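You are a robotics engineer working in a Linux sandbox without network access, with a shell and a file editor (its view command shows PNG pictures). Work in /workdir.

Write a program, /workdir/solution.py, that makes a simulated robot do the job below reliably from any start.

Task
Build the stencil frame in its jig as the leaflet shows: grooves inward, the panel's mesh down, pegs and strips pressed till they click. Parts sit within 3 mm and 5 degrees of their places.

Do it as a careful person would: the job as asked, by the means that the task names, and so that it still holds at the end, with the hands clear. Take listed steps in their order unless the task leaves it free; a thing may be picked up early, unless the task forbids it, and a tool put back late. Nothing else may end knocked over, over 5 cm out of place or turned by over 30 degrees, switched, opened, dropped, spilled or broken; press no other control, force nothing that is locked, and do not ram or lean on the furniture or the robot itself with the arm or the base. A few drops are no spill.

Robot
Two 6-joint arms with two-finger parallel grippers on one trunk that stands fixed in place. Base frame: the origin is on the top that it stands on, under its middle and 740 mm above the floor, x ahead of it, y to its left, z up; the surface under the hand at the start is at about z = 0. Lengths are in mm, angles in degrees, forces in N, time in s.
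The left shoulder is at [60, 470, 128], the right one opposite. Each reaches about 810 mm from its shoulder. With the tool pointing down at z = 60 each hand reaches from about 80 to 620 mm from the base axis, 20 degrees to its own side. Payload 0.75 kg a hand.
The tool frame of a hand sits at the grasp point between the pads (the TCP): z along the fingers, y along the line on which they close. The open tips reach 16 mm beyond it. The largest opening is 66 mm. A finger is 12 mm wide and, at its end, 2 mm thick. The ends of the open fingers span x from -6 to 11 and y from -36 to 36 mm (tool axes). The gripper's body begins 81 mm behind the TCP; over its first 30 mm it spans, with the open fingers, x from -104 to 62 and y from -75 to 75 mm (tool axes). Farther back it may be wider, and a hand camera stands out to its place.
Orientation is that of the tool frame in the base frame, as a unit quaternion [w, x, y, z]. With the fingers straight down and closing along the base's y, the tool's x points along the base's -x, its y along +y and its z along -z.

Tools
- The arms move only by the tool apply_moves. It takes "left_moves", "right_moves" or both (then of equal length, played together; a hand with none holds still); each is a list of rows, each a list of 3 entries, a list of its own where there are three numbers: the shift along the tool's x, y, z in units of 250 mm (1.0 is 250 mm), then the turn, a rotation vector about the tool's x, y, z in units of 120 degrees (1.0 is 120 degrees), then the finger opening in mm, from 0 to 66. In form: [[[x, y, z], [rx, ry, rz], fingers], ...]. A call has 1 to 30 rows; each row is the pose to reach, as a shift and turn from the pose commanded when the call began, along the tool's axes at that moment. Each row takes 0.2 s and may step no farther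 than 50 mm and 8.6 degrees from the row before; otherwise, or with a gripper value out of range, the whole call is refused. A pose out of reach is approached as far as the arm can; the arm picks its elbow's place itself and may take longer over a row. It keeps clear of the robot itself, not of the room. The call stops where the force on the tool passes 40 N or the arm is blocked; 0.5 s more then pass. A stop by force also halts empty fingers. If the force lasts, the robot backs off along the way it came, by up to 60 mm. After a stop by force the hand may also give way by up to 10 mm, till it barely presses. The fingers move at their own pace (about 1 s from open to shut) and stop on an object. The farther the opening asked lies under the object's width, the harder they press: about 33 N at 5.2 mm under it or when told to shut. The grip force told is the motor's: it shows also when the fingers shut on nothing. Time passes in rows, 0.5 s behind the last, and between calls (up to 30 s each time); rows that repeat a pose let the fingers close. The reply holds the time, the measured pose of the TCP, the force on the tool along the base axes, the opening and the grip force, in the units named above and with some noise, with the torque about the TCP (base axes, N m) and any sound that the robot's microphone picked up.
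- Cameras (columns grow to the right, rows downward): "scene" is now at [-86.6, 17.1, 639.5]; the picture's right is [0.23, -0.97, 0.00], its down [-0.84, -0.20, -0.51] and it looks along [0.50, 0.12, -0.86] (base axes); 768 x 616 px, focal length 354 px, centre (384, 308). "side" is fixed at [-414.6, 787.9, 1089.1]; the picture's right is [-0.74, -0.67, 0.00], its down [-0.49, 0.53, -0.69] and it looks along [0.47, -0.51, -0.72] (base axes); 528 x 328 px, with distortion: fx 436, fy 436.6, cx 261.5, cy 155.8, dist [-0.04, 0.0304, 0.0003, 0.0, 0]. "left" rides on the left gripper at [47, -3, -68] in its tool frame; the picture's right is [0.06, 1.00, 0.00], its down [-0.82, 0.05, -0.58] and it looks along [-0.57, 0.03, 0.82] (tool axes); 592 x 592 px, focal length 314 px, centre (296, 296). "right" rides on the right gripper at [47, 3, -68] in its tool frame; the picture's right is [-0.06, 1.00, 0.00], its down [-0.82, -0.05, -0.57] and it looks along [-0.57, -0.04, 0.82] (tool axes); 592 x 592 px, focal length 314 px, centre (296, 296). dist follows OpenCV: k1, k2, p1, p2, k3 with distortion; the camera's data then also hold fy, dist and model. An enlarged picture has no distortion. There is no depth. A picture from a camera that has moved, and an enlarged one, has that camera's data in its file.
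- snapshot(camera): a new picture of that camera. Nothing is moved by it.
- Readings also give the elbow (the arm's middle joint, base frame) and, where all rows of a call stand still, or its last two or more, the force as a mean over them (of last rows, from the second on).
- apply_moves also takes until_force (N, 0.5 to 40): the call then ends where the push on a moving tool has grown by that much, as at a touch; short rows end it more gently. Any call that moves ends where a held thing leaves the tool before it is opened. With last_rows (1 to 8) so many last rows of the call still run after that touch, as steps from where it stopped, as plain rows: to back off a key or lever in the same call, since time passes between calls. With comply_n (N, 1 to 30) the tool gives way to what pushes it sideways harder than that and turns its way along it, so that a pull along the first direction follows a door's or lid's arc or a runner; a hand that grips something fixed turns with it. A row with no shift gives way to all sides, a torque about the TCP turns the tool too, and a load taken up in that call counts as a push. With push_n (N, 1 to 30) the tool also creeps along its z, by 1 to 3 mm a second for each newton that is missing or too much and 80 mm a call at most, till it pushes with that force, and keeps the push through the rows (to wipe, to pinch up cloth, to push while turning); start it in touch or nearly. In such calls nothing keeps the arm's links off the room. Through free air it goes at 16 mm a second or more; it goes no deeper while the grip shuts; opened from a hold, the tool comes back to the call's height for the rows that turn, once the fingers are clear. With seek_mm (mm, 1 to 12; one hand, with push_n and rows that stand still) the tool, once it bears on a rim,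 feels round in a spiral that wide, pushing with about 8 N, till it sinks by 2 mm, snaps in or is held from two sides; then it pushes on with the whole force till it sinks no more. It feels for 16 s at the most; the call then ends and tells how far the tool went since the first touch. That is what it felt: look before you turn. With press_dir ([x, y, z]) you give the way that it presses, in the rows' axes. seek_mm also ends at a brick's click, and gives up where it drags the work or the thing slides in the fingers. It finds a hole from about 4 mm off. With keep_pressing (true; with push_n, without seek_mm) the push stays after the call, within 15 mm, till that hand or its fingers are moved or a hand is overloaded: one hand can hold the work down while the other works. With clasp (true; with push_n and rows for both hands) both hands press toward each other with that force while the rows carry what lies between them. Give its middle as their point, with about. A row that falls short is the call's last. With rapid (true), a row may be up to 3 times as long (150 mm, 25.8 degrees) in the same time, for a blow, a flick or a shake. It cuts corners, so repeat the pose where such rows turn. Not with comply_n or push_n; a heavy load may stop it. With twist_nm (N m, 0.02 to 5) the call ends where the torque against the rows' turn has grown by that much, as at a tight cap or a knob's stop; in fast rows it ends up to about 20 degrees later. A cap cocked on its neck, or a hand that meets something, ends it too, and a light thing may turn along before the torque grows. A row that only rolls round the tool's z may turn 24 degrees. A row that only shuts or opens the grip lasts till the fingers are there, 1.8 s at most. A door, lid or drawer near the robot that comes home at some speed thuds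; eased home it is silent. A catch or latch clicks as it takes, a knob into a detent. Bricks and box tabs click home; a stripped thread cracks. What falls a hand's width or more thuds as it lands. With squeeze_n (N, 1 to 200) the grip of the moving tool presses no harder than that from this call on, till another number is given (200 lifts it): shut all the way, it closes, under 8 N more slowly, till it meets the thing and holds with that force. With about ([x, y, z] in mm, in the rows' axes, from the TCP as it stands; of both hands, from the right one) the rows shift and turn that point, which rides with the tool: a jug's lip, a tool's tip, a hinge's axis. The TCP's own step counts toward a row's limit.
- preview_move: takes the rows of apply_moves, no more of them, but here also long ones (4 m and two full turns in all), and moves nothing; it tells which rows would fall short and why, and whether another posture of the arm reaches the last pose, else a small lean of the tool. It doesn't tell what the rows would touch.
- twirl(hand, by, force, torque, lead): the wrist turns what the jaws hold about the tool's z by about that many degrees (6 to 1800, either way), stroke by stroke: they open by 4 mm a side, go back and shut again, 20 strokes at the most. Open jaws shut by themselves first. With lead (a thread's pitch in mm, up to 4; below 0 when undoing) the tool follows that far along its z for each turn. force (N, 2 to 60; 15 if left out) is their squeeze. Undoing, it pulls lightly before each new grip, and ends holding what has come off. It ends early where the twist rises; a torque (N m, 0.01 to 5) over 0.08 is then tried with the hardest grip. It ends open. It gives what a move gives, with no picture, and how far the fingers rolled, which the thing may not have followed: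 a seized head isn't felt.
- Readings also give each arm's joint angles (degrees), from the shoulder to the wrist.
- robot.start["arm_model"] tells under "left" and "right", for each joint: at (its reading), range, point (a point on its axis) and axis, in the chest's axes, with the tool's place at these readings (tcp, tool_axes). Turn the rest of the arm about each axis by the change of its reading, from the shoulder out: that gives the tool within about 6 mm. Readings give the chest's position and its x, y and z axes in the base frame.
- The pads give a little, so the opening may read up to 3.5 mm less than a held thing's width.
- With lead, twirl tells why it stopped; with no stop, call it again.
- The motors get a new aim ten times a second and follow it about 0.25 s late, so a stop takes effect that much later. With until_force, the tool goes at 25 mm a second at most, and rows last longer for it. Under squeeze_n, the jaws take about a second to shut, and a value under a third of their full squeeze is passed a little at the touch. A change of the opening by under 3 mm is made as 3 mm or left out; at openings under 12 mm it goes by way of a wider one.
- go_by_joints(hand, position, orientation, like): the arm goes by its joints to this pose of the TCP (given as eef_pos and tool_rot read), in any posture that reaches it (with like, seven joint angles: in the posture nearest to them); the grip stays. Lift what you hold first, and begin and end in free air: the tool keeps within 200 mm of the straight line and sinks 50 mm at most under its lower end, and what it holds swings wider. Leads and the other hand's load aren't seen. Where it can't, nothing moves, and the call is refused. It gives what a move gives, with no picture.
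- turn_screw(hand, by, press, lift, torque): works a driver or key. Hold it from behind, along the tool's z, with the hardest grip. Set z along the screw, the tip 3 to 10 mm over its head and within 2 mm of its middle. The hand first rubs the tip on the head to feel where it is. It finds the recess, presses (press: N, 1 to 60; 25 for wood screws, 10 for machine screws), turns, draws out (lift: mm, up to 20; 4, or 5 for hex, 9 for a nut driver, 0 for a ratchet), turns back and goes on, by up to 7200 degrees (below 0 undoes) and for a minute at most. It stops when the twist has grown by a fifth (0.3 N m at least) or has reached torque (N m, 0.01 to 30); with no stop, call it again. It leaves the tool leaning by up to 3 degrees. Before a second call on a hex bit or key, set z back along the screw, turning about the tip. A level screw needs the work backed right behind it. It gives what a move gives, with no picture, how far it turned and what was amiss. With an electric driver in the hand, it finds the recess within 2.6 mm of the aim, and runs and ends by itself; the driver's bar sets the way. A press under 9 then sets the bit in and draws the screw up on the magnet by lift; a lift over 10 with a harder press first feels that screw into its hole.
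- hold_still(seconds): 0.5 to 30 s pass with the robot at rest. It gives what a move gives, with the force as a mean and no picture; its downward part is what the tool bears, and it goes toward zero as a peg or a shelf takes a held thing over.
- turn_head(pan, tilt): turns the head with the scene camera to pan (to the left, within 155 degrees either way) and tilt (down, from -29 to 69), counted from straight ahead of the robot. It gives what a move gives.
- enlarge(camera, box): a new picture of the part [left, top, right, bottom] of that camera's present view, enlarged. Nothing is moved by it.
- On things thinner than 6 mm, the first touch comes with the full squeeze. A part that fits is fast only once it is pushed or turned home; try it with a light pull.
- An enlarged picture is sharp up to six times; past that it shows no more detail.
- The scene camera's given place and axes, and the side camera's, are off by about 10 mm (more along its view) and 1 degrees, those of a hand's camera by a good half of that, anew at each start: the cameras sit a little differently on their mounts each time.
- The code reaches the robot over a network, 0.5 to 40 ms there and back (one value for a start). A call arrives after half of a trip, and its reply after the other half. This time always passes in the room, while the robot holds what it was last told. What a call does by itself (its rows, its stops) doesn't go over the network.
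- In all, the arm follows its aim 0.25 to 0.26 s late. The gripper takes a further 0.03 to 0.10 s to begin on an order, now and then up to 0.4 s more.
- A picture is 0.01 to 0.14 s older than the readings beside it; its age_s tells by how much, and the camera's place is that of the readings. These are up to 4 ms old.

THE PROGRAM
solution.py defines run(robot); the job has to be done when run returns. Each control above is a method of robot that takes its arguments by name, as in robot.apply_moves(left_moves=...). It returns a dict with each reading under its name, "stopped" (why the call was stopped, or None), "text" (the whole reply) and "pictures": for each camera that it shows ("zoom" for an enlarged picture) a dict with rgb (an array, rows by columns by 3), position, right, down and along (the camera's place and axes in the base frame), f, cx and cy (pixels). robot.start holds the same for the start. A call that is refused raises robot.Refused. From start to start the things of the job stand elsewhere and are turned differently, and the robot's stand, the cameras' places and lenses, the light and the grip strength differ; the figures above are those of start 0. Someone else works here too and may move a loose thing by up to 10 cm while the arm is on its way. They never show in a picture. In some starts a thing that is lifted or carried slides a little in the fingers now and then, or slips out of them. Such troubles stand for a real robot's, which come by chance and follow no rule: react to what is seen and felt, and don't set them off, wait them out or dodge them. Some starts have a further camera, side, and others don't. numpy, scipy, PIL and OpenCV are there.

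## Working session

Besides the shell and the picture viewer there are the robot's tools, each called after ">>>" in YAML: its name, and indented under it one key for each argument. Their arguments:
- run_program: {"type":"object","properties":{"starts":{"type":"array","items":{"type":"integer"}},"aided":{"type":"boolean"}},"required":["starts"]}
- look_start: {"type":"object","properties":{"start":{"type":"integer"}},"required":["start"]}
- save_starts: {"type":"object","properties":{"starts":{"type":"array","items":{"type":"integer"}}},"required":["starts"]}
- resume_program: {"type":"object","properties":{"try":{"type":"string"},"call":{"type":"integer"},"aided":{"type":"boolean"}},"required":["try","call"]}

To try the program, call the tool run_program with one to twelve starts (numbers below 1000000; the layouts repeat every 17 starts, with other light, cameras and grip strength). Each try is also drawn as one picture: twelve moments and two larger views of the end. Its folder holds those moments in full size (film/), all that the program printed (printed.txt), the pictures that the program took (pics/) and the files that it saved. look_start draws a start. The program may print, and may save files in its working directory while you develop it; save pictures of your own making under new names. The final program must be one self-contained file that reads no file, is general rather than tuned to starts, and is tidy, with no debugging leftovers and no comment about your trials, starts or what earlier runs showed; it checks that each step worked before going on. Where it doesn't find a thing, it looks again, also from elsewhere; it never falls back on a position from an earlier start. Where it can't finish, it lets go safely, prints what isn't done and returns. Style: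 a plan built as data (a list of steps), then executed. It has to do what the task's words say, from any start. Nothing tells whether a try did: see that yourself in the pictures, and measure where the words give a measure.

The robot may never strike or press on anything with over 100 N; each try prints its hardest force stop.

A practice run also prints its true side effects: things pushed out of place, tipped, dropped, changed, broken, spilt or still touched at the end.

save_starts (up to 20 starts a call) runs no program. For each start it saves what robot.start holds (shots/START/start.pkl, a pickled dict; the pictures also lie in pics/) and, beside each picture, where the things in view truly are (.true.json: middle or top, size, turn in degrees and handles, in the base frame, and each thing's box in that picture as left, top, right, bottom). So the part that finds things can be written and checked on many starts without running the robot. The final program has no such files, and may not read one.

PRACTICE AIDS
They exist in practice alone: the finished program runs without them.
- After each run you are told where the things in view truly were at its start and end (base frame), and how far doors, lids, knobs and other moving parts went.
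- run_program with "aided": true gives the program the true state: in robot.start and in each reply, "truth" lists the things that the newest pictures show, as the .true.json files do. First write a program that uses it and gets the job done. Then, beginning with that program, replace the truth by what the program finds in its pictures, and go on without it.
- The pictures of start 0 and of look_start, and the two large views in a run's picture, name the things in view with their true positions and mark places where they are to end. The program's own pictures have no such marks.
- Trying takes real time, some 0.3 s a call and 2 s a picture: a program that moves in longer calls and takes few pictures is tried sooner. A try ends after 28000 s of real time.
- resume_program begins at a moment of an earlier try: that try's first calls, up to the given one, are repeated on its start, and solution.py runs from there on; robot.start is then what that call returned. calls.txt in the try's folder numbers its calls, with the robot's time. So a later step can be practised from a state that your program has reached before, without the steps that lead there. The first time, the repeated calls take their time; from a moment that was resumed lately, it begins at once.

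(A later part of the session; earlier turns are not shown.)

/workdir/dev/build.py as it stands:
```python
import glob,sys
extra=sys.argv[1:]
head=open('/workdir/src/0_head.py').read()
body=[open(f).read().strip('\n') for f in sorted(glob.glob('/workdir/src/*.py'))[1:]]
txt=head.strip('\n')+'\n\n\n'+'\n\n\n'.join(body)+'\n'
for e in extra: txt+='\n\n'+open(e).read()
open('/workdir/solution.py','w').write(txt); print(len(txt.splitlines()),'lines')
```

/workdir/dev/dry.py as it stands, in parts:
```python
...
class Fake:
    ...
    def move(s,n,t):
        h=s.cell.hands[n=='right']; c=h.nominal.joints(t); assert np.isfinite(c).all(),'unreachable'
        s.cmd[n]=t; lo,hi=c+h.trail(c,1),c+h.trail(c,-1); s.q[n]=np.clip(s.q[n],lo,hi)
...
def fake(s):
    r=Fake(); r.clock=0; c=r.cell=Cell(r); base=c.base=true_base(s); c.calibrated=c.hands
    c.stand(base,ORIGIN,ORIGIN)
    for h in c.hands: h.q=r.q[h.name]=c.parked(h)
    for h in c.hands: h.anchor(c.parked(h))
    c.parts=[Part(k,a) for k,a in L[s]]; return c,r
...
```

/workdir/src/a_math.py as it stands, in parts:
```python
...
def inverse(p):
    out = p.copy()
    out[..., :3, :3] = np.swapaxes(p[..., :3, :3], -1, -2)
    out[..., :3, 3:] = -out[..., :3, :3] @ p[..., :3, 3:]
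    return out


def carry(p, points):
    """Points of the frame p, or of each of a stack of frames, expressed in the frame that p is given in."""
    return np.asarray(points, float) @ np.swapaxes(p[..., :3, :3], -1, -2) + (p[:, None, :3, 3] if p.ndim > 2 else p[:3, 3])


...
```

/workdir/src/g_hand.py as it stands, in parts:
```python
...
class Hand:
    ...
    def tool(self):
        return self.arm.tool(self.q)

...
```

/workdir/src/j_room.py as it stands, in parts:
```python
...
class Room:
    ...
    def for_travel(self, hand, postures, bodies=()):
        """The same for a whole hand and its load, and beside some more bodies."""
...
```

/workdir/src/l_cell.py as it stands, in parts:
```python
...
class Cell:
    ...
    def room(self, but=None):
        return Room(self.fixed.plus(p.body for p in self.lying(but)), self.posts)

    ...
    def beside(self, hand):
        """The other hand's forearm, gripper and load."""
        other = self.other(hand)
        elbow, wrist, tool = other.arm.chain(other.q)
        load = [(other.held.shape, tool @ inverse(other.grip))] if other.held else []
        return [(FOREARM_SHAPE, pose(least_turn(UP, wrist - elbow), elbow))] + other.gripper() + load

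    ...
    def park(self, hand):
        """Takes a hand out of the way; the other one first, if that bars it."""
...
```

```bash
cd /workdir && cat dev/dry.py | head -120; cat dev/rdry.py | head -60; cat exp/log.py exp/chaos.py; cat dev/t_survey.py; cat /tmp/noway.py
```

```text
"""Dry run: ideal arms, blank pictures, vision returns its guess."""
import sys; sys.path.insert(0,'/workdir/dev')
import load, traceback
from load import *
G=load._G
L=pickle.load(open('/workdir/dev/layouts.pkl','rb')); start0=pickle.load(open('/workdir/shots/0/start.pkl','rb'))
V='-v' in sys.argv
G['say']=lambda *a: print(*[round(float(x),2) if isinstance(x,(float,np.floating)) else x for x in a]) if V else None
G['show']=lambda t:''
class Fake:
    Refused=RuntimeError
    def __init__(s):
        s.start=start0; s.n=0; s.rows=0; s.pics=0; s.arms={'left':Arm(1),'right':Arm(-1)}; s.open={'left':66,'right':66}; s.width={'left':0,'right':0}; s.cmd={}; s.q={}
    def reply(s):
        r={'stopped':None,'text':'','sound':''}
        for h in s.cell.hands:
            t=h.nominal.tool(s.q[h.name]); n=h.name
            r.update({n+'_joint angles':np.insert(s.q[n]*h.signs,2,0),n+'_eef_pos':t[:3,3],n+'_tool_rot':np.roll(Rotation.from_matrix(t[:3,:3]).as_quat(),1),n+'_grip_width':s.open[n],n+'_grasp_force':0,n+'_ft_force':0})
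        return r
    def move(s,n,t):
        h=s.cell.hands[n=='right']; c=h.nominal.joints(t); assert np.isfinite(c).all(),'unreachable'
        s.cmd[n]=t; lo,hi=c+h.trail(c,1),c+h.trail(c,-1); s.q[n]=np.clip(s.q[n],lo,hi)
    def go_by_joints(s,hand,position,orientation,like): s.move(hand,pose(Rotation.from_quat(np.roll(orientation,-1)).as_matrix(),position)); s.n+=1; return s.reply()
    def apply_moves(s,**k):
        s.n+=1
        for key,rows in k.items():
            n=key[:-6]; c=last=s.cmd[n]; s.rows+=len(rows)
            for a,b,o in rows:
                t=c@pose(turn(np.array(b)*120),np.array(a)*250); d=gap(last,t); assert norm(d[:3])<50 and norm(d[3:])<8.6 and type(o) is float; last=t; s.move(n,t)
                if o>s.width[n]: s.width[n]=0
                s.open[n]=max(o,s.width[n])
        return s.reply()
    def snapshot(s,camera,box=None):
        s.pics+=1; h=s.cell.hands[camera=='right']; t=h.nominal.tool(s.q[camera])@h.nominal.mount
        return {'pictures':{'zoom' if box else camera:dict(rgb=np.zeros((592,592,3),np.uint8),f=314*(2 if box else 1),cx=296,cy=296,position=t[:3,3],right=t[:3,0],down=t[:3,1],along=t[:3,2])}}
    enlarge=snapshot
def fake(s):
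    r=Fake(); r.clock=0; c=r.cell=Cell(r); base=c.base=true_base(s); c.calibrated=c.hands
    c.stand(base,ORIGIN,ORIGIN)
    for h in c.hands: h.q=r.q[h.name]=c.parked(h)
    for h in c.hands: h.anchor(c.parked(h))
    c.parts=[Part(k,a) for k,a in L[s]]; return c,r
G['blame']=lambda e:[(f.name,f.lineno) for f in traceback.extract_tb(e.__traceback__)[1:]] if isinstance(e,Trouble) else traceback.format_exc()
G['say']=lambda *a: print(*[round(float(x),2) if isinstance(x,(float,np.floating)) else x for x in a]) if V or a[0] in('TROUBLE','    NO HELPER') else None
Cell.head_view=lambda c:[c.park(h) for h in c.hands]
G['search']=lambda *a:[]
Cell.still_there=lambda *a:True
Cell.survey=lambda *a:None
_bear=Hand.bear_down
def bear(h,*a):
    z=_bear(h,*a); h.clicked=h.held is None; return z
Hand.bear_down=bear
G['support']=lambda *a:.9
G['rated']=lambda kind,guess,*a,**k: Part(kind,guess,.9,100)
if '-f' in sys.argv:
    Look.fit=lambda s,guess,pivot,doubt,reach,held:(.9,False,guess,[v.camera for v in s.views],[b.pose for b in s.bars])
    G['fit_pose']=lambda *a:(0,0)
Cell.sight=lambda *a:True
_close=G['close_on']
def close_on(hand,part,hold): hand.robot.width[hand.name]=hold.width; _close(hand,part,hold)
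G['close_on']=close_on
if __name__=='__main__':
  for s in [int(a) for a in sys.argv[1:] if a[0]!='-'] or range(17):
    c,r=fake(s); t0=time.time()
    if '-d' in sys.argv:
        _bring=G.setdefault('_bring',G['bring']); seen=set()
        def flaky(cell,part):
            if id(part) not in seen: seen.add(id(part)); raise Trouble('test')
            _bring(cell,part)
        G['bring']=flaky
    plan=build_plan(c); execute(c,plan); print([p.name for p in plan if not p.done()],end=' ')
    print(s,'calls',r.n,'rows',r.rows,'pics',r.pics,'cpu',round(time.time()-t0),flush=True)
"""Dry runs on random layouts: rdry.py SEEDS... ; parts in all resting attitudes, anywhere on the table."""
import sys; sys.argv.append('-f'); sys.path.insert(0,'/workdir/dev')
from dry import *
import dry
def scatter(c,rng):
    parts=[]; c.parts=parts
    for kind,n in sorted(KIT.items(),key=lambda k:k[0]!='panel'):
        for _ in range(n):
            for tries in range(20000):
                rot=rot_z(rng.uniform(0,360))@RESTING[kind][rng.integers(len(RESTING[kind]))]
                if kind=='panel' and rot[2,2]<.9: continue
                side={'long bar':1,'panel':1}.get(kind,-1)*(1 if rng.random()<.85 else -1)
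                b=np.array([rng.uniform(130,560),side*rng.uniform(60,520)+c.y0*.7,0])
                at=pose(rot,carry(c.base,b)); room=c.room(); sk=carry(at,SHAPES[kind].skin(5)); under=room.terrain.clearance(sk)
                if room.wider(4).clearance(sk)<under-1 or sk[:,2].min()-under>BOARD_TOP+1: continue
                at=shifted(at,-under*UP); sk=carry(at,SHAPES[kind].skin(5))
                h=[room.terrain.height[int(x+900),int(y+560)] for x,y,z in sk[::7]]
                if np.ptp(h)>1 and kind in SMALL: continue
                if np.mean(np.array(h)>max(h)-1)<.7: continue
                if distance_from(room.posts,sk[None])[0]<12 or distance_from([(PEDESTALS,c.base)],sk[None])[0]<5: continue
                if min(norm(b[:2]-(60,y)) for y in (470,-470))<190: continue
                if any(Part(kind,at).overlaps(p) for p in parts): continue
                parts.append(Part(kind,at)); break
_route=G['route']
def route(hand,goal,room,bodies,detours,least):
    r=_route(hand,goal,room,bodies,detours,least)
    if r is None:
        ends=np.array([hand.q,goal]); print('NOWAY',hand.name,hand.held and hand.held.kind,ends.round().tolist(),room.for_travel(hand,ends,bodies).T.round(1).tolist(),hand.arm.tool(ends)[:,:3,3].round().tolist(),hand.arm.tool(ends)[:,:3,2].round(2).tolist())
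        spares=np.minimum(room.for_travel(hand,ends,bodies)-3,8).T[...,None]; out=[]
        for postures,height,pace in ways_to(hand,goal,room,detours,least):
            checked=rows_through(hand.arm,postures,.4); tools,wanted=hand.arm.tool(checked),np.outer(height,np.ones(len(checked)))
            for end,spare in zip(hand.arm.tool(ends),spares):
                aside,away=moved(end,tools),norm(tools[:,:3,3]-end[:3,3],axis=1)
                wanted=np.min([wanted,spare+2*aside,np.maximum(spare,0)+away/6],0); wanted[0,(aside<5)&(tools[:,2,3]>end[2,3]-1)]=-np.inf
            have=room.for_travel(hand,checked,bodies); k,i=np.unravel_index(np.argmin(have-wanted),have.shape); o=max(hand.opening,hand.asked)
            out.append((round((have-wanted).min(),1),'over' if k==0 else 'beside',int(i),len(checked),round(have[k,i],1),tools[i,:3,3].round().tolist(),room.for_arm(hand.arm,checked[i:i+1],o)[k].round(),apart(tools[i:i+1],o,bodies).T.round().tolist()))
        for o in sorted(out,key=lambda o:-o[0])[:3]: print('   ',*o)
    return r
G['route']=route
for seed in [int(a) for a in sys.argv[1:] if a[0]!='-']:
    rng=np.random.default_rng(seed); s=int(rng.integers(17)); c,r=fake(s); c.y0=Y0[s]; scatter(c,rng); t0=time.time()
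    plan=build_plan(c); execute(c,plan); und=[p.name for p in plan if not p.done()]
    print(und[:1],'seed',seed,'calls',r.n,'rows',r.rows,'cpu',round(time.time()-t0),flush=True)
    if und:
        im=cv2.applyColorMap((c.room().terrain.height.T[::-1]*4).clip(0,255).astype(np.uint8),cv2.COLORMAP_JET); cv2.imwrite(f'/tmp/lay{seed}.png',im)
    if und: print([(p.kind,carry(inverse(c.base),p.pose[:3,3]).round().tolist(),p.pose[2,:3].round(1).tolist()) for p in c.loose() if p.kind in und[0]])
import pickle as _pickle, time as _time, traceback as _traceback
np.set_printoptions(precision=2, suppress=True, linewidth=190)
_OUT = [None]
def say(*a):
    if _OUT[0] is None: _OUT[0] = open('out.txt', 'w')
    print(*[round(float(x), 2) if isinstance(x, (float, np.floating)) else x for x in a], file=_OUT[0], flush=True)
class _Logged:
    def __init__(s, r):
        s.r = r; s.start = r.start; s.Refused = r.Refused; s.n = 0; s.f = open('calls.pkl', 'wb'); s.clock = 0; s.put('start', {}, r.start)
    def put(s, name, kw, rep):
        if isinstance(rep, dict):
            s.clock = rep.get('clock', s.clock)
            rep = dict(rep, pictures={k: dict(p, rgb=cv2.imencode('.png', p['rgb'])[1] if name == 'start' else None) for k, p in (rep.get('pictures') or {}).items()})
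        _pickle.dump((name, kw, rep), s.f); s.f.flush()
    def __getattr__(s, name):
        def call(**kw):
            try: rep = getattr(s.r, name)(**kw)
            except s.Refused as e: s.put(name, kw, str(e)); say('REFUSED', name, e); raise
            s.n += 1; s.put(name, kw, rep)
            if rep.get('stopped'): say('  STOP', s.n, rep['stopped'][:95])
            if rep.get('heard'): say('  HEARD', s.n, rep['heard'])
            return rep
        return call
ROBOT = [None]
def _wrap(f):
    def run(robot):
        ROBOT[0] = r = _Logged(robot); t = _time.time()
        try: f(r)
        except BaseException: say(_traceback.format_exc())
        say('END calls', r.n, 'clock', r.clock, 'wall', _time.time() - t, 'cpu', _time.process_time())
    return run
_SHOWN = [0]
def show(traces):
    _SHOWN[0] += 1; ims = []
    for v in dict.fromkeys(t.view for t in traces):
        im = (255 * (v.rgb / 255.) ** .7).astype(np.uint8)
        for t in traces:
            if t.count and t.view is v:
                for p, q in zip(t.pixel, t.match(np.zeros(t.count), .3)[2]): cv2.circle(im, tuple((p * 16).round().astype(int).tolist()), 14, (0, 255, 0) if q > .3 else (255, 0, 0), -1, cv2.LINE_AA, 4)
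        ims.append(cv2.resize(im, (592 * im.shape[1] // im.shape[0], 592)))
    cv2.imwrite(f'fit{_SHOWN[0]:03d}.jpg', np.hstack(ims)[..., ::-1])
    return f'#{_SHOWN[0]}@{ROBOT[0].n}'
def blame(e):
    return [(f.name, f.lineno) for f in _traceback.extract_tb(e.__traceback__)[1:]] if isinstance(e, Trouble) else _traceback.format_exc()
run = _wrap(run)
_CH = np.random.default_rng(); _DOOM = {}; _TRAVEL = [False]; _DROPS = [0]
_ODDS = {'long bar': .15, 'short bar': .15, 'peg': .3, 'panel': .25, 'strip': .22}
_travel0, _follow0 = Cell.travel, Hand.follow
def _travel(cell, hand, goal, rest=0):
    _TRAVEL[0] = True
    try: return _travel0(cell, hand, goal, rest)
    finally: _TRAVEL[0] = False
def _follow(hand, path, rest=0):
    if hand.held and _TRAVEL[0] and len(path) > 1:
        if hand.held not in _DOOM: _DOOM[hand.held] = _CH.random() < _ODDS[hand.held.kind] and _DROPS[0] < 4
        if _DOOM[hand.held] and _CH.random() < .75:
            _DOOM[hand.held] = False; _DROPS[0] += 1
            _follow0(hand, path[:_CH.integers(1, len(path) + 1)])
            part, hand.held = hand.held, None
            say('CHAOS', part.kind, (hand.tool @ inverse(hand.grip))[:3, 3], hand.robot.n)
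            hand.set_fingers(hand.width + 14, 2); hand.set_fingers(0, 0); hand.held = part
            raise Trouble(f'the {part.kind} has slipped in the fingers')
    return _follow0(hand, path, rest)
Cell.travel, Hand.follow = _travel, _follow
import sys; sys.path.insert(0,'/workdir/dev')
from load import *
ST=pickle.load(open('/workdir/dev/station.pkl','rb'))
kinds=sys.argv[1].split(',') if sys.argv[1]!='all' else ['long bar','short bar','panel','strip','peg']
ims=[];lab=[];err={}
for s in map(int,sys.argv[2:]) if sys.argv[2:] else range(17):
    p=stitched(scene_tiles(s)); base,cam=ST[s]; v=View(p,cam); cam=fit_camera(v,STATION,[],1.5)[0]; v=View(p,cam,tint=colour_cast([v])); B=true_base(s)
    scenery=[(x,ORIGIN) for x in (CORNERS,RACKS,JIG,BACKDROP)]+[(PEDESTALS,base)]
    known=[]; T=[]
    for ks in (['long bar','short bar','panel'],['strip'],['peg']):
        t0=time.time(); known+=search(v,[k for k in ks if k in kinds],known,Terrain().plus(STATION+[p.body for p in known if p.kind not in SMALL]).grown(-3),scenery); T.append(round(time.time()-t0,1))
    for k in kinds:
        f=[p for p in known if p.kind==k]; used=[]
        for t in truth(s):
            if KIND.get(t['name'])!=k: continue
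            c=carry(B,t['centre']); m=min(f,key=lambda p:norm(p.pose[:3,3]-c),default=None)
            d=m.pose[:3,3]-c if m else np.ones(3)*99; tilt=angle_between(m.pose[:3,2],UP) if m else 0
            bad=norm(d)>6 or abs(tilt-t['tilt'])>12
            if norm(d)<30: used.append(m)
            if not bad: err.setdefault(k,[]).append(np.r_[d,tilt-t['tilt'],m.score])
            else:
                print('  ',s,k,c.round(),t['tilt'],'err',d.round(1),round(tilt),m and round(m.score,2))
                q=v.pixels(c).astype(int); r=int(SHAPES[k].radius*v.scale*1.3)+20
                tr=fit_pose(m.shape,m.pose,[v],[],.3,sigma=[.01]*6)[1] if m else None
                im=draw(tr) if tr else v.rgb
                ims.append(np.pad(im,((r,r),(r,r),(0,0)))[max(q[1],0):max(q[1],0)+2*r,q[0]:q[0]+2*r]); lab.append(f'{s} {k} {t["tilt"]}')
        for m in f:
            if m not in used: print('  ',s,k,'FALSE',m.pose[:3,3].round(),round(m.score,2))
    print(s,T,end='; ')
print()
for k,e in err.items(): e=np.array(e); print(k,len(e),'mean',e.mean(0),'sd',e.std(0),'min score',np.sort(e[:,4])[:3])
if ims: sheet(ims[:24],cols=6,w=260,labels=lab)
import sys; sys.path.insert(0,'/workdir/dev')
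from replay import replay
import numpy as np,pickle
np.set_printoptions(precision=1,suppress=True,linewidth=190)
run,n,kind=sys.argv[1],int(sys.argv[2]),sys.argv[3]
G,F=replay(run,n)
globals().update(G)
cell=F['run']['cell']
pickle.dump(dict(base=cell.base,board=cell.board,table=cell.table,errors=[h.arm.errors for h in cell.hands],parts=[(p.kind,p.pose,p.place,p.home) for p in cell.parts]),open(f'/tmp/state_{run}.pkl','wb'))
for part in cell.loose(kind):
    print(kind,part.pose[:3,3],'base',carry(inverse(cell.base),part.pose[:3,3]),'axes',part.pose[:3,0].round(2).tolist(),part.pose[:3,2].round(2).tolist())
    room=cell.room(part); g=GRASPS[kind]
    for hand in cell.hands:
        best=[]
        for at,_ in attitudes(cell,part):
            tools=at@g.grips
            q=hand.arm.joints(tools); jr=joint_room(q); jb=joint_room(hand.arm.joints(tools@back(55))); ju=joint_room(hand.arm.joints(shifted(tools,35*UP)))
            for k in range(len(tools)):
                if tools[k,2,2]<-.3 and jr[k]>-3:
                    t=tools[k:k+1]; w=g.widths[k]; v=np.r_[jr[k]-5,jb[k]-2,ju[k]-1,room.for_fingers(t,w,1)-.7,room.for_fingers(t,w+7,1)-.7,room.for_arm(hand.arm,q[k:k+1],w+14)[:,0]-5]
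                    best.append((np.nan_to_num(v,nan=-50).min(),k,v,q[k],carry(g.grips[k],PINCH)))
        for b in sorted(best,key=lambda b:-b[0])[:5]: print('  ',hand.name,'jr,jb,ju,f0,f7,under,beside',b[2],'q',b[3],b[4])
```

```bash
cd /workdir && cat src/j_room.py src/g_hand.py
```

```text
# ---------------------------------------------------------------- keeping clear

FINGER = make_fingers(0).skin(3)
FINGER = np.vstack([FINGER[FINGER[:, 2] > -12], make_fingers(0).skin(9)])
FINGER = FINGER[FINGER[:, 1] >= 0]
PALM_SKIN = PALM.skin(22)
ARM_RADIUS = 45
FOREARM_SHAPE = Shape([drum(0, 0, ARM_RADIUS, -30, FOREARM + 30)], step=50)
MARGIN = 25     # the room that a hand keeps on its ways
SKIM = 13       # how high a load is carried over what stands on the table
DROOP = 0.15    # and how much higher for each mm that it stands out from the fingers


def finger_points(opening):
    one = FINGER + (0, opening / 2, 0)
    return np.vstack([one, one * (1, -1, 1)])


def forearm_points(arm, postures):
    elbow, wrist, _ = arm.chain(postures)
    return wrist[:, None] + (elbow - wrist)[:, None] * np.linspace(0, 1, 6)[:, None]


def distance_from(bodies, points):
    """How far each row of points stays from some bodies."""
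    flat = points.reshape(-1, 3)
    return np.min([shape.distance(carry(inverse(at), flat)) for shape, at in bodies], 0).reshape(points.shape[:2]).min(1, initial=np.inf)


def apart(tools, opening, bodies):
    """How far the fingers and the palm, at each of some tool poses, stay from some bodies."""
    out = np.full((2, len(tools)), np.inf)
    for shape, at in bodies:
        local = inverse(at) @ tools
        near = np.flatnonzero(shape.distance(carry(local, np.array([[0, 0, -107]]))[:, 0]) < 215)
        for row, points in zip(out, (finger_points(opening), PALM_SKIN)):
            if len(near):
                distance = shape.distance(carry(local[near], points).reshape(-1, 3)).reshape(len(near), -1).min(1)
                row[near] = np.minimum(row[near], distance)
    return out


class Room:
    """The terrain and the tall things around it, with the margins that the parts of an arm keep from them."""

    def __init__(self, terrain, posts):
        self.terrain, self.posts = terrain, posts

    @functools.lru_cache(maxsize=8)
    def wider(self, margin):
        return self.terrain.grown(margin)

    def for_fingers(self, tools, opening, margin):
        return self.wider(margin).clearance(carry(tools, finger_points(opening)))

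    def for_arm(self, arm, postures, opening):
        """For each posture, the height to spare under the palm and the forearm, and the room beside the tall things."""
        tools, forearm = arm.tool(postures), forearm_points(arm, postures)
        under = np.minimum(self.wider(12).clearance(carry(tools, PALM_SKIN)), self.wider(ARM_RADIUS).clearance(forearm) - ARM_RADIUS)
        return np.array([under, np.minimum(apart(tools, opening, self.posts).min(0), distance_from(self.posts, forearm) - ARM_RADIUS) - 6])

    def for_travel(self, hand, postures, bodies=()):
        """The same for a whole hand and its load, and beside some more bodies."""
        tools = hand.arm.tool(postures)
        opening = max(hand.opening, hand.asked)
        beside = apart(tools, opening, bodies).min(0)
        if bodies:
            beside = np.minimum(beside, distance_from(bodies, forearm_points(hand.arm, postures)) - ARM_RADIUS)
        rooms = [self.for_arm(hand.arm, postures, opening), (self.for_fingers(tools, opening, 12), beside)]
        if hand.held:
            skin = carry(inverse(hand.grip), hand.held.shape.skin(10))
            load = carry(tools, skin)
            droop = DROOP * np.maximum(norm(skin, axis=1) - 30, 0)
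            rooms.append((self.wider(12).clearance(load - np.outer(droop, UP)), distance_from([*self.posts, *bodies], load)))
        return np.min(rooms, 0)


def rows_through(arm, postures, pace=1.0):
    """Rows along straight ways, in joint angles, from posture to posture; gentle at both ends."""
    postures = np.array(postures)
    fine = np.vstack([np.linspace(a, b, 25)[:-1] for a, b in zip(postures, postures[1:])] + [postures[-1:]])
    tools = arm.tool(fine)
    steps = gap(tools[:-1], tools[1:])
    cost = np.max([norm(steps[:, :3], axis=1) / 40, norm(steps[:, 3:], axis=1) / 7, np.abs(np.diff(fine, axis=0)).max(1) / 12], 0)
    length = np.r_[0, np.cumsum(cost / pace + 1e-9)]
    pitch = np.r_[0.5, np.ones(max(math.ceil(length[-1] - 1.3), 0)), 0.55, 0.25]
    marks = np.cumsum(pitch) / pitch.sum() * length[-1]
    return np.array([np.interp(marks, length, joint) for joint in fine.T]).T


def raised(arm, q, height, drawn_in):
    """A posture whose tool is higher and nearer to the shoulder; by the shoulder alone if need be."""
    tool = arm.tool(q)
    straight = arm.joints(shifted(tool, height * UP + drawn_in * unit((arm.foot - tool)[:3, 3] * (1, 1, 0))))
    if joint_room(straight) > 2 and np.abs(straight - q).max() < 70:
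        return straight
    return np.maximum(q - (0, height / 7, 0, 0, 0, 0), np.minimum(q, JOINT_RANGE[0]))


def withdrawn(arm, q, distance):
    """A posture whose tool is drawn back along its fingers, if there is one."""
    behind = arm.joints(arm.tool(q) @ back(distance))
    return behind if joint_room(behind) > 0 and np.abs(behind - q).max() < 70 else q


def moved(first, second):
    """How far tools move over the table; a degree of turn counts as a millimetre."""
    steps = gap(first, second)
    return norm(steps[:, :2], axis=1) + norm(steps[:, 3:], axis=1)


def skimming(hand, goal, room):
    """The way to a posture, no higher over the table than need be; a load that slips has not far to fall."""
    fine = np.vstack([hand.q, rows_through(hand.arm, [hand.q, goal], 0.3)])
    tools = hand.arm.tool(fine)
    gone = np.r_[0, np.cumsum(moved(tools[:-1], tools[1:]))]
    needed = tools[:, 2, 3] + SKIM + 4 - room.for_travel(hand, fine)[0]
    heights = (needed - 0.4 * np.abs(gone - gone[:, None])).max(1)
    heights = np.maximum(heights, np.interp(gone, gone[[0, -1]] + (0, 1e-6), tools[[0, -1], 2, 3]))
    low = hand.arm.joints(shifted(tools, np.outer(heights - tools[:, 2, 3], UP)))
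    return [hand.q, *low, goal] if joint_room(low).min() > -1 and np.abs(low - fine).max() < 60 else None


def ways_to(hand, goal, room, detours, least_lift):
    """Ways to a posture, the plainest first: the postures to pass, the room to keep under and beside the hand, and the pace."""
    low = hand.held and not least_lift and skimming(hand, goal, room)
    if low:
        yield low, (SKIM, MARGIN), 0.55
    lifts = [lift for lift in ((0, 0), (35, 0), (70, 0), (40, 60), (120, 0), (90, 120), (190, 0), (190, 120)) if lift[0] >= least_lift]
    for margin, via, drawn_back, lift in itertools.product((MARGIN, MARGIN / 2, MARGIN / 5), [[]] + [[q] for q in detours], (0, 80), lifts):
        first, last = (withdrawn(hand.arm, q, drawn_back) for q in (hand.q, goal))
        yield [hand.q, first] + [raised(hand.arm, q, *lift) for q in [first, *via, last]] + [last, goal], (margin, margin), 0.8 if hand.held else 1


def route(hand, goal, room, bodies, detours, least_lift):
    """Rows that take a hand to a posture clear of everything, or None. From a tight end it has to go straight up."""
    ends = np.array([hand.q, goal])
    spares = np.minimum(room.for_travel(hand, ends, bodies) - 3, 8).T[..., None]
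    for postures, margins, pace in ways_to(hand, goal, room, detours, least_lift):
        checked = rows_through(hand.arm, postures, 0.4)
        tools, wanted = hand.arm.tool(checked), np.outer(margins, np.ones(len(checked)))
        for end, spare in zip(hand.arm.tool(ends), spares):
            aside, away = moved(end, tools), norm(tools[:, :3, 3] - end[:3, 3], axis=1)
            wanted = np.min([wanted, spare + 2 * aside, np.maximum(spare, 0) + away * margins[1] / 150], 0)
            wanted[0, (aside < 5) & (tools[:, 2, 3] > end[2, 3] - 1)] = -np.inf
        if (room.for_travel(hand, checked, bodies) >= wanted).all():
            return rows_through(hand.arm, postures, pace)
    return None


def into_the_open(hand, room, bodies, rng):
    """Small steps that take a hand out of a tight corner, each to where there is more room both under and beside it."""
    path = [hand.q]
    for _ in range(12):
        steps = rng.normal(0, 1, (300, 6)) * (1, 1, 1.5, 3, 3, 3) * (np.arange(300) > 0)[:, None]
        spare = np.minimum(room.for_travel(hand, path[-1] + steps, bodies), MARGIN + 5)
        allowed = (spare >= spare[:, :1]).all(0) & (joint_room(path[-1] + steps) >= min(joint_room(path[-1]), 0))
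        gains = np.where(allowed, (spare - spare[:, :1]).sum(0) - norm(steps, axis=1) / 3, 0)
        if gains.max() < 1:
            break
        path.append(path[-1] + steps[gains.argmax()])
    return path[1:]
# ---------------------------------------------------------------- driving one arm

SAG = np.array([0, 0.21, 0.12, 0.65, 0.5, 0])               # degrees for each N m of the arm's weight
STICKING = np.array([0.18, 0.62, 0.58, 0.2, 0.3, 0.27])     # degrees that a joint trails its command
SCATTER = np.array([0.1, 0.14, 0.2, 0.15, 0.18, 0.18])      # how exactly a joint goes where it is sent
STIFFNESS = np.array([3.3, 3.3, 4.1, 1.5, 1.5, 0.8])        # N m for each degree
JOINT_SETS = np.array(list(itertools.product((False, True), repeat=6)))[1:]
WIDE = 66.0
STAND_BACK = 55     # a gripper comes and goes along its fingers for so many mm


def back(distance):
    """A move of the tool backward along its fingers."""
    return pose(at=(0, 0, -distance))


class Trouble(Exception):
    """A step did not go as planned."""


class Hand:
    """One arm: keeps track of its command, and makes up for the sag and friction of its joints."""

    def __init__(self, robot, name):
        self.robot, self.name = robot, name
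        self.side = 1 if name == 'left' else -1
        self.signs = np.array([-1, 1, 1, -1, 1, -1]) if name == 'left' else np.ones(6)
        self.nominal = self.arm = Arm(self.side)
        self.learnt = np.zeros((2, 6))
        self.sightings, self.tint = [], np.ones(3)
        self.held, self.grip = None, ORIGIN         # the part in the fingers, and the tool's pose in that part's frame
        self.width = 0                              # the opening at which it was gripped
        self.clicked = False
        self.read(robot.start)
        self.asked = WIDE if self.opening > 60 else float(self.opening)
        self.command, self.sure = self.nominal.tool(self.q), False

    def read(self, reply):
        """Takes the joint angles that agree best with all readings."""
        self.reply = reply
        q = np.delete(reply[self.name + '_joint angles'], 2) * self.signs
        told = pose(Rotation.from_quat(np.roll(reply[self.name + '_tool_rot'], -1)).as_matrix(), reply[self.name + '_eef_pos'])
        trust = np.array([1, 1, 1, 1.2, 1.2, 1.2])
        rows = np.vstack([self.nominal.slopes(q) * trust[:, None], 1.6 * np.eye(6)])
        self.q = q + np.linalg.lstsq(rows, np.r_[gap(self.nominal.tool(q), told) * trust, np.zeros(6)], rcond=None)[0]
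        self.opening = reply[self.name + '_grip_width']
        self.clicked |= any(word in str(reply.get('heard')) for word in ('snap', 'click'))

    @property
    def tool(self):
        return self.arm.tool(self.q)

    def gripper(self):
        """The shapes of the gripper, each with its pose."""
        return [(fingers_at(round(self.opening * 2) * 5), self.tool), (PALM, self.tool)]

    def picture(self, zoom=1):
        """A view from the hand's camera, at the place where the arm's model puts it."""
        if zoom == 1:
            picture = self.robot.snapshot(camera=self.name)['pictures'][self.name]
            self.picture_size = np.array(picture['rgb'].shape[1::-1])
        else:
            box = np.outer((1 - 1 / zoom, 1 + 1 / zoom), self.picture_size / 2).astype(int)
            picture = self.robot.enlarge(camera=self.name, box=box.ravel().tolist())['pictures']['zoom']
        view = View(picture, tint=self.tint)
        self.q = self.nominal.joints(view.told @ inverse(self.nominal.mount))
        view.posture, view.camera = self.q, self.tool @ self.arm.mount
        view.hiding = [(self.gripper()[0][0], inverse(self.arm.mount), 1.5)]
        return view

    def trail(self, q, way):
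        """How far the joints end from their command after going up (1), down (-1) or nowhere (0)."""
        weight = self.nominal.weight_on_joints(q)
        sticking = STICKING + np.abs(weight) * (0, 0.087, 0, 0.1, 0.1, 0)
        return SAG * weight - way * sticking + (self.learnt[0] * (1 - way) + self.learnt[1] * (1 + way)) / 2

    def learn(self, goal, way, gain):
        miss = np.clip(self.q - goal, -1, 1)
        self.learnt = np.clip(self.learnt + gain * miss * [way < 0, way > 0], -1, 1)

    def anchor(self, q):
        """Goes to a posture in free air by a call that leaves no doubt about the command."""
        command = self.nominal.tool(q)
        self.read(self.robot.go_by_joints(hand=self.name, position=command[:3, 3].tolist(),
                                          orientation=np.roll(Rotation.from_matrix(command[:3, :3]).as_quat(), 1).tolist(),
                                          like=np.insert(q * self.signs, 2, 0).tolist()))
        self.command, self.sure = command, not self.reply['stopped']

    def make_sure(self):
        if not self.sure:
            with contextlib.suppress(self.robot.Refused):
                self.anchor(self.q - self.trail(self.q, 0))

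    def send(self, commands):
        """Plays commanded joint angles, one set a row. Tells whether they ran to their end."""
        if not np.isfinite(commands).all():
            raise Trouble(f'the {self.name} arm cannot reach there')
        poses = [self.command]
        for goal in self.nominal.tool(np.array(commands)):
            step = gap(poses[-1], goal)
            count = math.ceil(max(norm(step[:3]) / 48, norm(step[3:]) / 8.2, 1))
            poses += [nudged(poses[-1], step * (i + 1) / count) for i in range(count)]
        for first in range(1, len(poses), 21):
            batch = np.array(poses[first:first + 21])
            rows = [[(s[:3, 3] / 250).tolist(), (turn_vec(s[:3, :3]) / 120).tolist(), self.asked]
                    for s in inverse(self.command) @ batch]
            self.read(self.robot.apply_moves(**{self.name + '_moves': rows}))
            self.command, cut_short = batch[-1], self.reply['stopped'] or 'out of reach' in self.reply['text']
            if cut_short:
                say('  SHORT', self.robot.n, self.q) if not self.reply['stopped'] else 0
                self.command, self.sure = self.nominal.tool(self.q - self.trail(self.q, 0)), False
            if self.held and abs(self.opening - self.width) > 4:
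                raise Trouble(f'the {self.held.kind} has slipped in the fingers')
            if cut_short:
                return False
        return True

    def follow(self, path, rest=0):
        """Takes the joints through the postures of a path, one a row."""
        path = np.array(path)
        moves = np.diff(np.vstack([self.q, path]), axis=0)
        ways = np.sign(moves) * (np.abs(np.cumsum(moves[::-1], 0)[::-1]) + np.abs(np.cumsum(moves, 0)) > 0.2)
        commands = path - self.trail(path, ways)
        done = self.send(list(commands) + [commands[-1]] * rest)
        if done and np.abs(self.q - path[-1]).max() < 1.5:
            self.learn(path[-1], ways[-1], 0.3)
        return done

    def line(self, goal, step=25):
        """The postures along the straight way to a pose of the tool, slowing toward its end."""
        way = gap(self.tool, goal)
        count = math.ceil(max(norm(way[:3]) / step, norm(way[3:]) / 5, 1)) + 1
        shares = np.minimum((np.arange(count) + 1) / (count - 0.7), 1)
        return self.arm.joints(np.array([nudged(self.tool, way * share) for share in shares]))

    def slide(self, goal, step=25, rest=0):
        path = self.line(goal, step) if np.isfinite(goal).all() else None
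        if path is None or joint_room(path).min() < -8:
            raise Trouble(f'the {self.name} arm cannot go that way')
        return self.follow(path, rest)

    def creep(self, command, rows):
        """Changes the commanded joint angles evenly over some rows."""
        start = self.nominal.joints(self.command)
        return self.send([start + (command - start) * min(i / rows, 1) for i in range(1, rows + 2)])

    def ease(self, step, rows):
        """Turns some joints slowly by a step, and leaves the others where they stick."""
        goal = self.q + step - self.trail(self.q + step, np.sign(step))
        return self.creep(np.where(step != 0, goal, self.nominal.joints(self.command)), rows)

    def bear_down(self, tool, point, forces, lowest, leeway):
        """Pushes a point of the tool down, ever harder, till it clicks, is low enough or slides off. Gives the height reached."""
        for force in forces:
            astray = carry(self.tool, point) - carry(tool, point)
            if norm(astray[:2]) > leeway:
                break
            aim = self.arm.joints(shifted(tool, np.r_[astray[:2] / 2, min(astray[2], 0)]))
            bend = -np.degrees(self.arm.slopes(aim, point)[2]) / 1000 * force / STIFFNESS
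            before = carry(self.tool, point)[2]
            went = self.creep(aim + bend - self.trail(aim, np.clip(bend / 0.2, -1, 1)), 3)
            say('    push', self.name, force, carry(self.tool, point) - (*carry(tool, point)[:2], lowest), self.reply[self.name + '_ft_force'], self.clicked)
            if not went:
                return before
            if self.clicked or carry(self.tool, point)[2] < lowest:
                break
        reached = carry(self.tool, point)[2]
        self.creep(self.q - self.trail(self.q, 0), 2)
        return reached

    def set_fingers(self, opening, rest=0):
        self.asked = float(np.clip(opening, 0, WIDE))
        return self.send([self.nominal.joints(self.command)] * (1 + rest))

    def settle(self, goal, point, slack, tries=10):
        """Brings a point of the tool to its goal by the fewest and finest joints. Gives what is left, in slacks; inf if blocked."""
        for attempt in range(tries + 1):
            miss = gap(self.tool @ pose(at=point), goal @ pose(at=point)) / slack
            left = max(norm(miss[:2]), np.abs(miss[2:]).max())
            if norm((miss * slack)[:3]) > 12:
                say('  FAR', miss * slack)
                return math.inf
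            if left < 1 + 0.1 * attempt or attempt == tries:
                return left
            slopes = self.arm.slopes(self.q, point) / np.array(slack)[:, None]
            best = math.inf, np.zeros(6)
            for used in JOINT_SETS:
                step = np.zeros(6)
                step[used] = np.linalg.lstsq(slopes[:, used], miss, rcond=None)[0]
                cost = norm(miss - slopes @ step) ** 2 + 0.4 * norm(slopes * SCATTER * used) ** 2
                if cost < best[0] and np.abs(step).max() < 4:
                    best = cost, step
            aim, way = self.q + best[1], np.sign(best[1])
            if not self.send([aim - self.trail(aim, way)] * 3):
                return math.inf
            self.learn(aim, way, 0.5)
```

```bash
cd /workdir && export OMP_NUM_THREADS=1 && cat > /tmp/open105.py <<'E'
import sys; sys.argv.append('-f'); sys.path.insert(0,'/workdir/dev')
from dry import *
c,r=fake(3)
h=c.hands[1]
for q in ([85.9,28,96,-55.9,86.2,121.5],[90,25,100,-50,80,100],[80,30,90,-60,86,121]):
    q=np.array(q,float); r.move('right',h.nominal.tool(q)); r.q['right']=q; h.q=q; h.command=h.nominal.tool(q); h.sure=True
    print(carry(inverse(c.base),h.tool[:3,3]), c.room().for_travel(h,q[None],c.beside(h)).T)
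    t0=time.time()
    try: c.park(h); print('ok',h.q,time.time()-t0)
    except Trouble as e: print(e,h.q)
E
(python3 /tmp/open105.py -v > /tmp/o1.txt 2>&1 &) ; timeout 550 python3 dev/dry.py -f -d 3 6; cat /tmp/o1.txt
```

```text
seat long bar 1: test
TROUBLE seat long bar 1 test 7 [('fit_part', 298), ('flaky', 68)]
seat long bar 2: test
TROUBLE seat long bar 2 test 34 [('fit_part', 298), ('flaky', 68)]
seat short bar 1: test
TROUBLE seat short bar 1 test 63 [('fit_part', 298), ('flaky', 68)]
seat short bar 2: test
TROUBLE seat short bar 2 test 92 [('fit_part', 298), ('flaky', 68)]
seat peg 1: test
TROUBLE seat peg 1 test 129 [('fit_part', 298), ('flaky', 68)]
seat peg 2: test
TROUBLE seat peg 2 test 176 [('fit_part', 298), ('flaky', 68)]
seat peg 3: test
TROUBLE seat peg 3 test 227 [('fit_part', 298), ('flaky', 68)]
seat peg 4: test
TROUBLE seat peg 4 test 280 [('fit_part', 298), ('flaky', 68)]
seat panel 1: test
TROUBLE seat panel 1 test 320 [('fit_part', 298), ('flaky', 68)]
seat strip 1: test
TROUBLE seat strip 1 test 350 [('fit_part', 298), ('flaky', 68)]
seat strip 2: test
TROUBLE seat strip 2 test 383 [('fit_part', 298), ('flaky', 68)]
seat strip 3: test
TROUBLE seat strip 3 test 419 [('fit_part', 298), ('flaky', 68)]
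seat strip 4: test
TROUBLE seat strip 4 test 453 [('fit_part', 298), ('flaky', 68)]
seat strip 5: test
TROUBLE seat strip 5 test 489 [('fit_part', 298), ('flaky', 68)]
seat strip 6: test
TROUBLE seat strip 6 test 524 [('fit_part', 298), ('flaky', 68)]
[] 3 calls 553 rows 4621 pics 153 cpu 68
seat long bar 1: test
TROUBLE seat long bar 1 test 7 [('fit_part', 298), ('flaky', 68)]
seat long bar 2: test
TROUBLE seat long bar 2 test 35 [('fit_part', 298), ('flaky', 68)]
seat short bar 1: test
TROUBLE seat short bar 1 test 69 [('fit_part', 298), ('flaky', 68)]
seat short bar 2: test
TROUBLE seat short bar 2 test 100 [('fit_part', 298), ('flaky', 68)]
seat peg 1: test
TROUBLE seat peg 1 test 131 [('fit_part', 298), ('flaky', 68)]
seat peg 2: test
TROUBLE seat peg 2 test 183 [('fit_part', 298), ('flaky', 68)]
seat peg 3: test
TROUBLE seat peg 3 test 224 [('fit_part', 298), ('flaky', 68)]
seat peg 4: test
TROUBLE seat peg 4 test 277 [('fit_part', 298), ('flaky', 68)]
seat panel 1: test
TROUBLE seat panel 1 test 328 [('fit_part', 298), ('flaky', 68)]
seat strip 1: test
TROUBLE seat strip 1 test 361 [('fit_part', 298), ('flaky', 68)]
seat strip 2: test
TROUBLE seat strip 2 test 395 [('fit_part', 298), ('flaky', 68)]
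seat strip 3: test
TROUBLE seat strip 3 test 430 [('fit_part', 298), ('flaky', 68)]
seat strip 4: test
TROUBLE seat strip 4 test 465 [('fit_part', 298), ('flaky', 68)]
seat strip 5: test
TROUBLE seat strip 5 test 500 [('fit_part', 298), ('flaky', 68)]
seat strip 6: test
TROUBLE seat strip 6 test 540 [('fit_part', 298), ('flaky', 68)]
[] 6 calls 570 rows 4954 pics 149 cpu 69
[252.54 -92.17  97.13] [[46.66 10.85]]
ok [-14.95 -17.37  94.3   -0.   103.04   0.05] 0.06950640678405762
[210.69 -87.61  79.18] [[ 41.84 -23.94]]
    OPEN right 3
ok [-14.95 -17.37  94.3   -0.   103.04   0.05] 0.9304873943328857
[303.5  -82.77 114.79] [[68.35 51.99]]
ok [-14.95 -17.37  94.3   -0.   103.03   0.05] 0.054615020751953125
```

```bash
cd /workdir && cp -r src /tmp/src_024 && python3 dev/build.py exp/log.py exp/chaos.py && (export OMP_NUM_THREADS=1; nohup python3 dev/rdry.py 201 202 203 204 205 206 207 208 > /tmp/rdry.txt 2>&1 &)
```

```text
2754 lines
```

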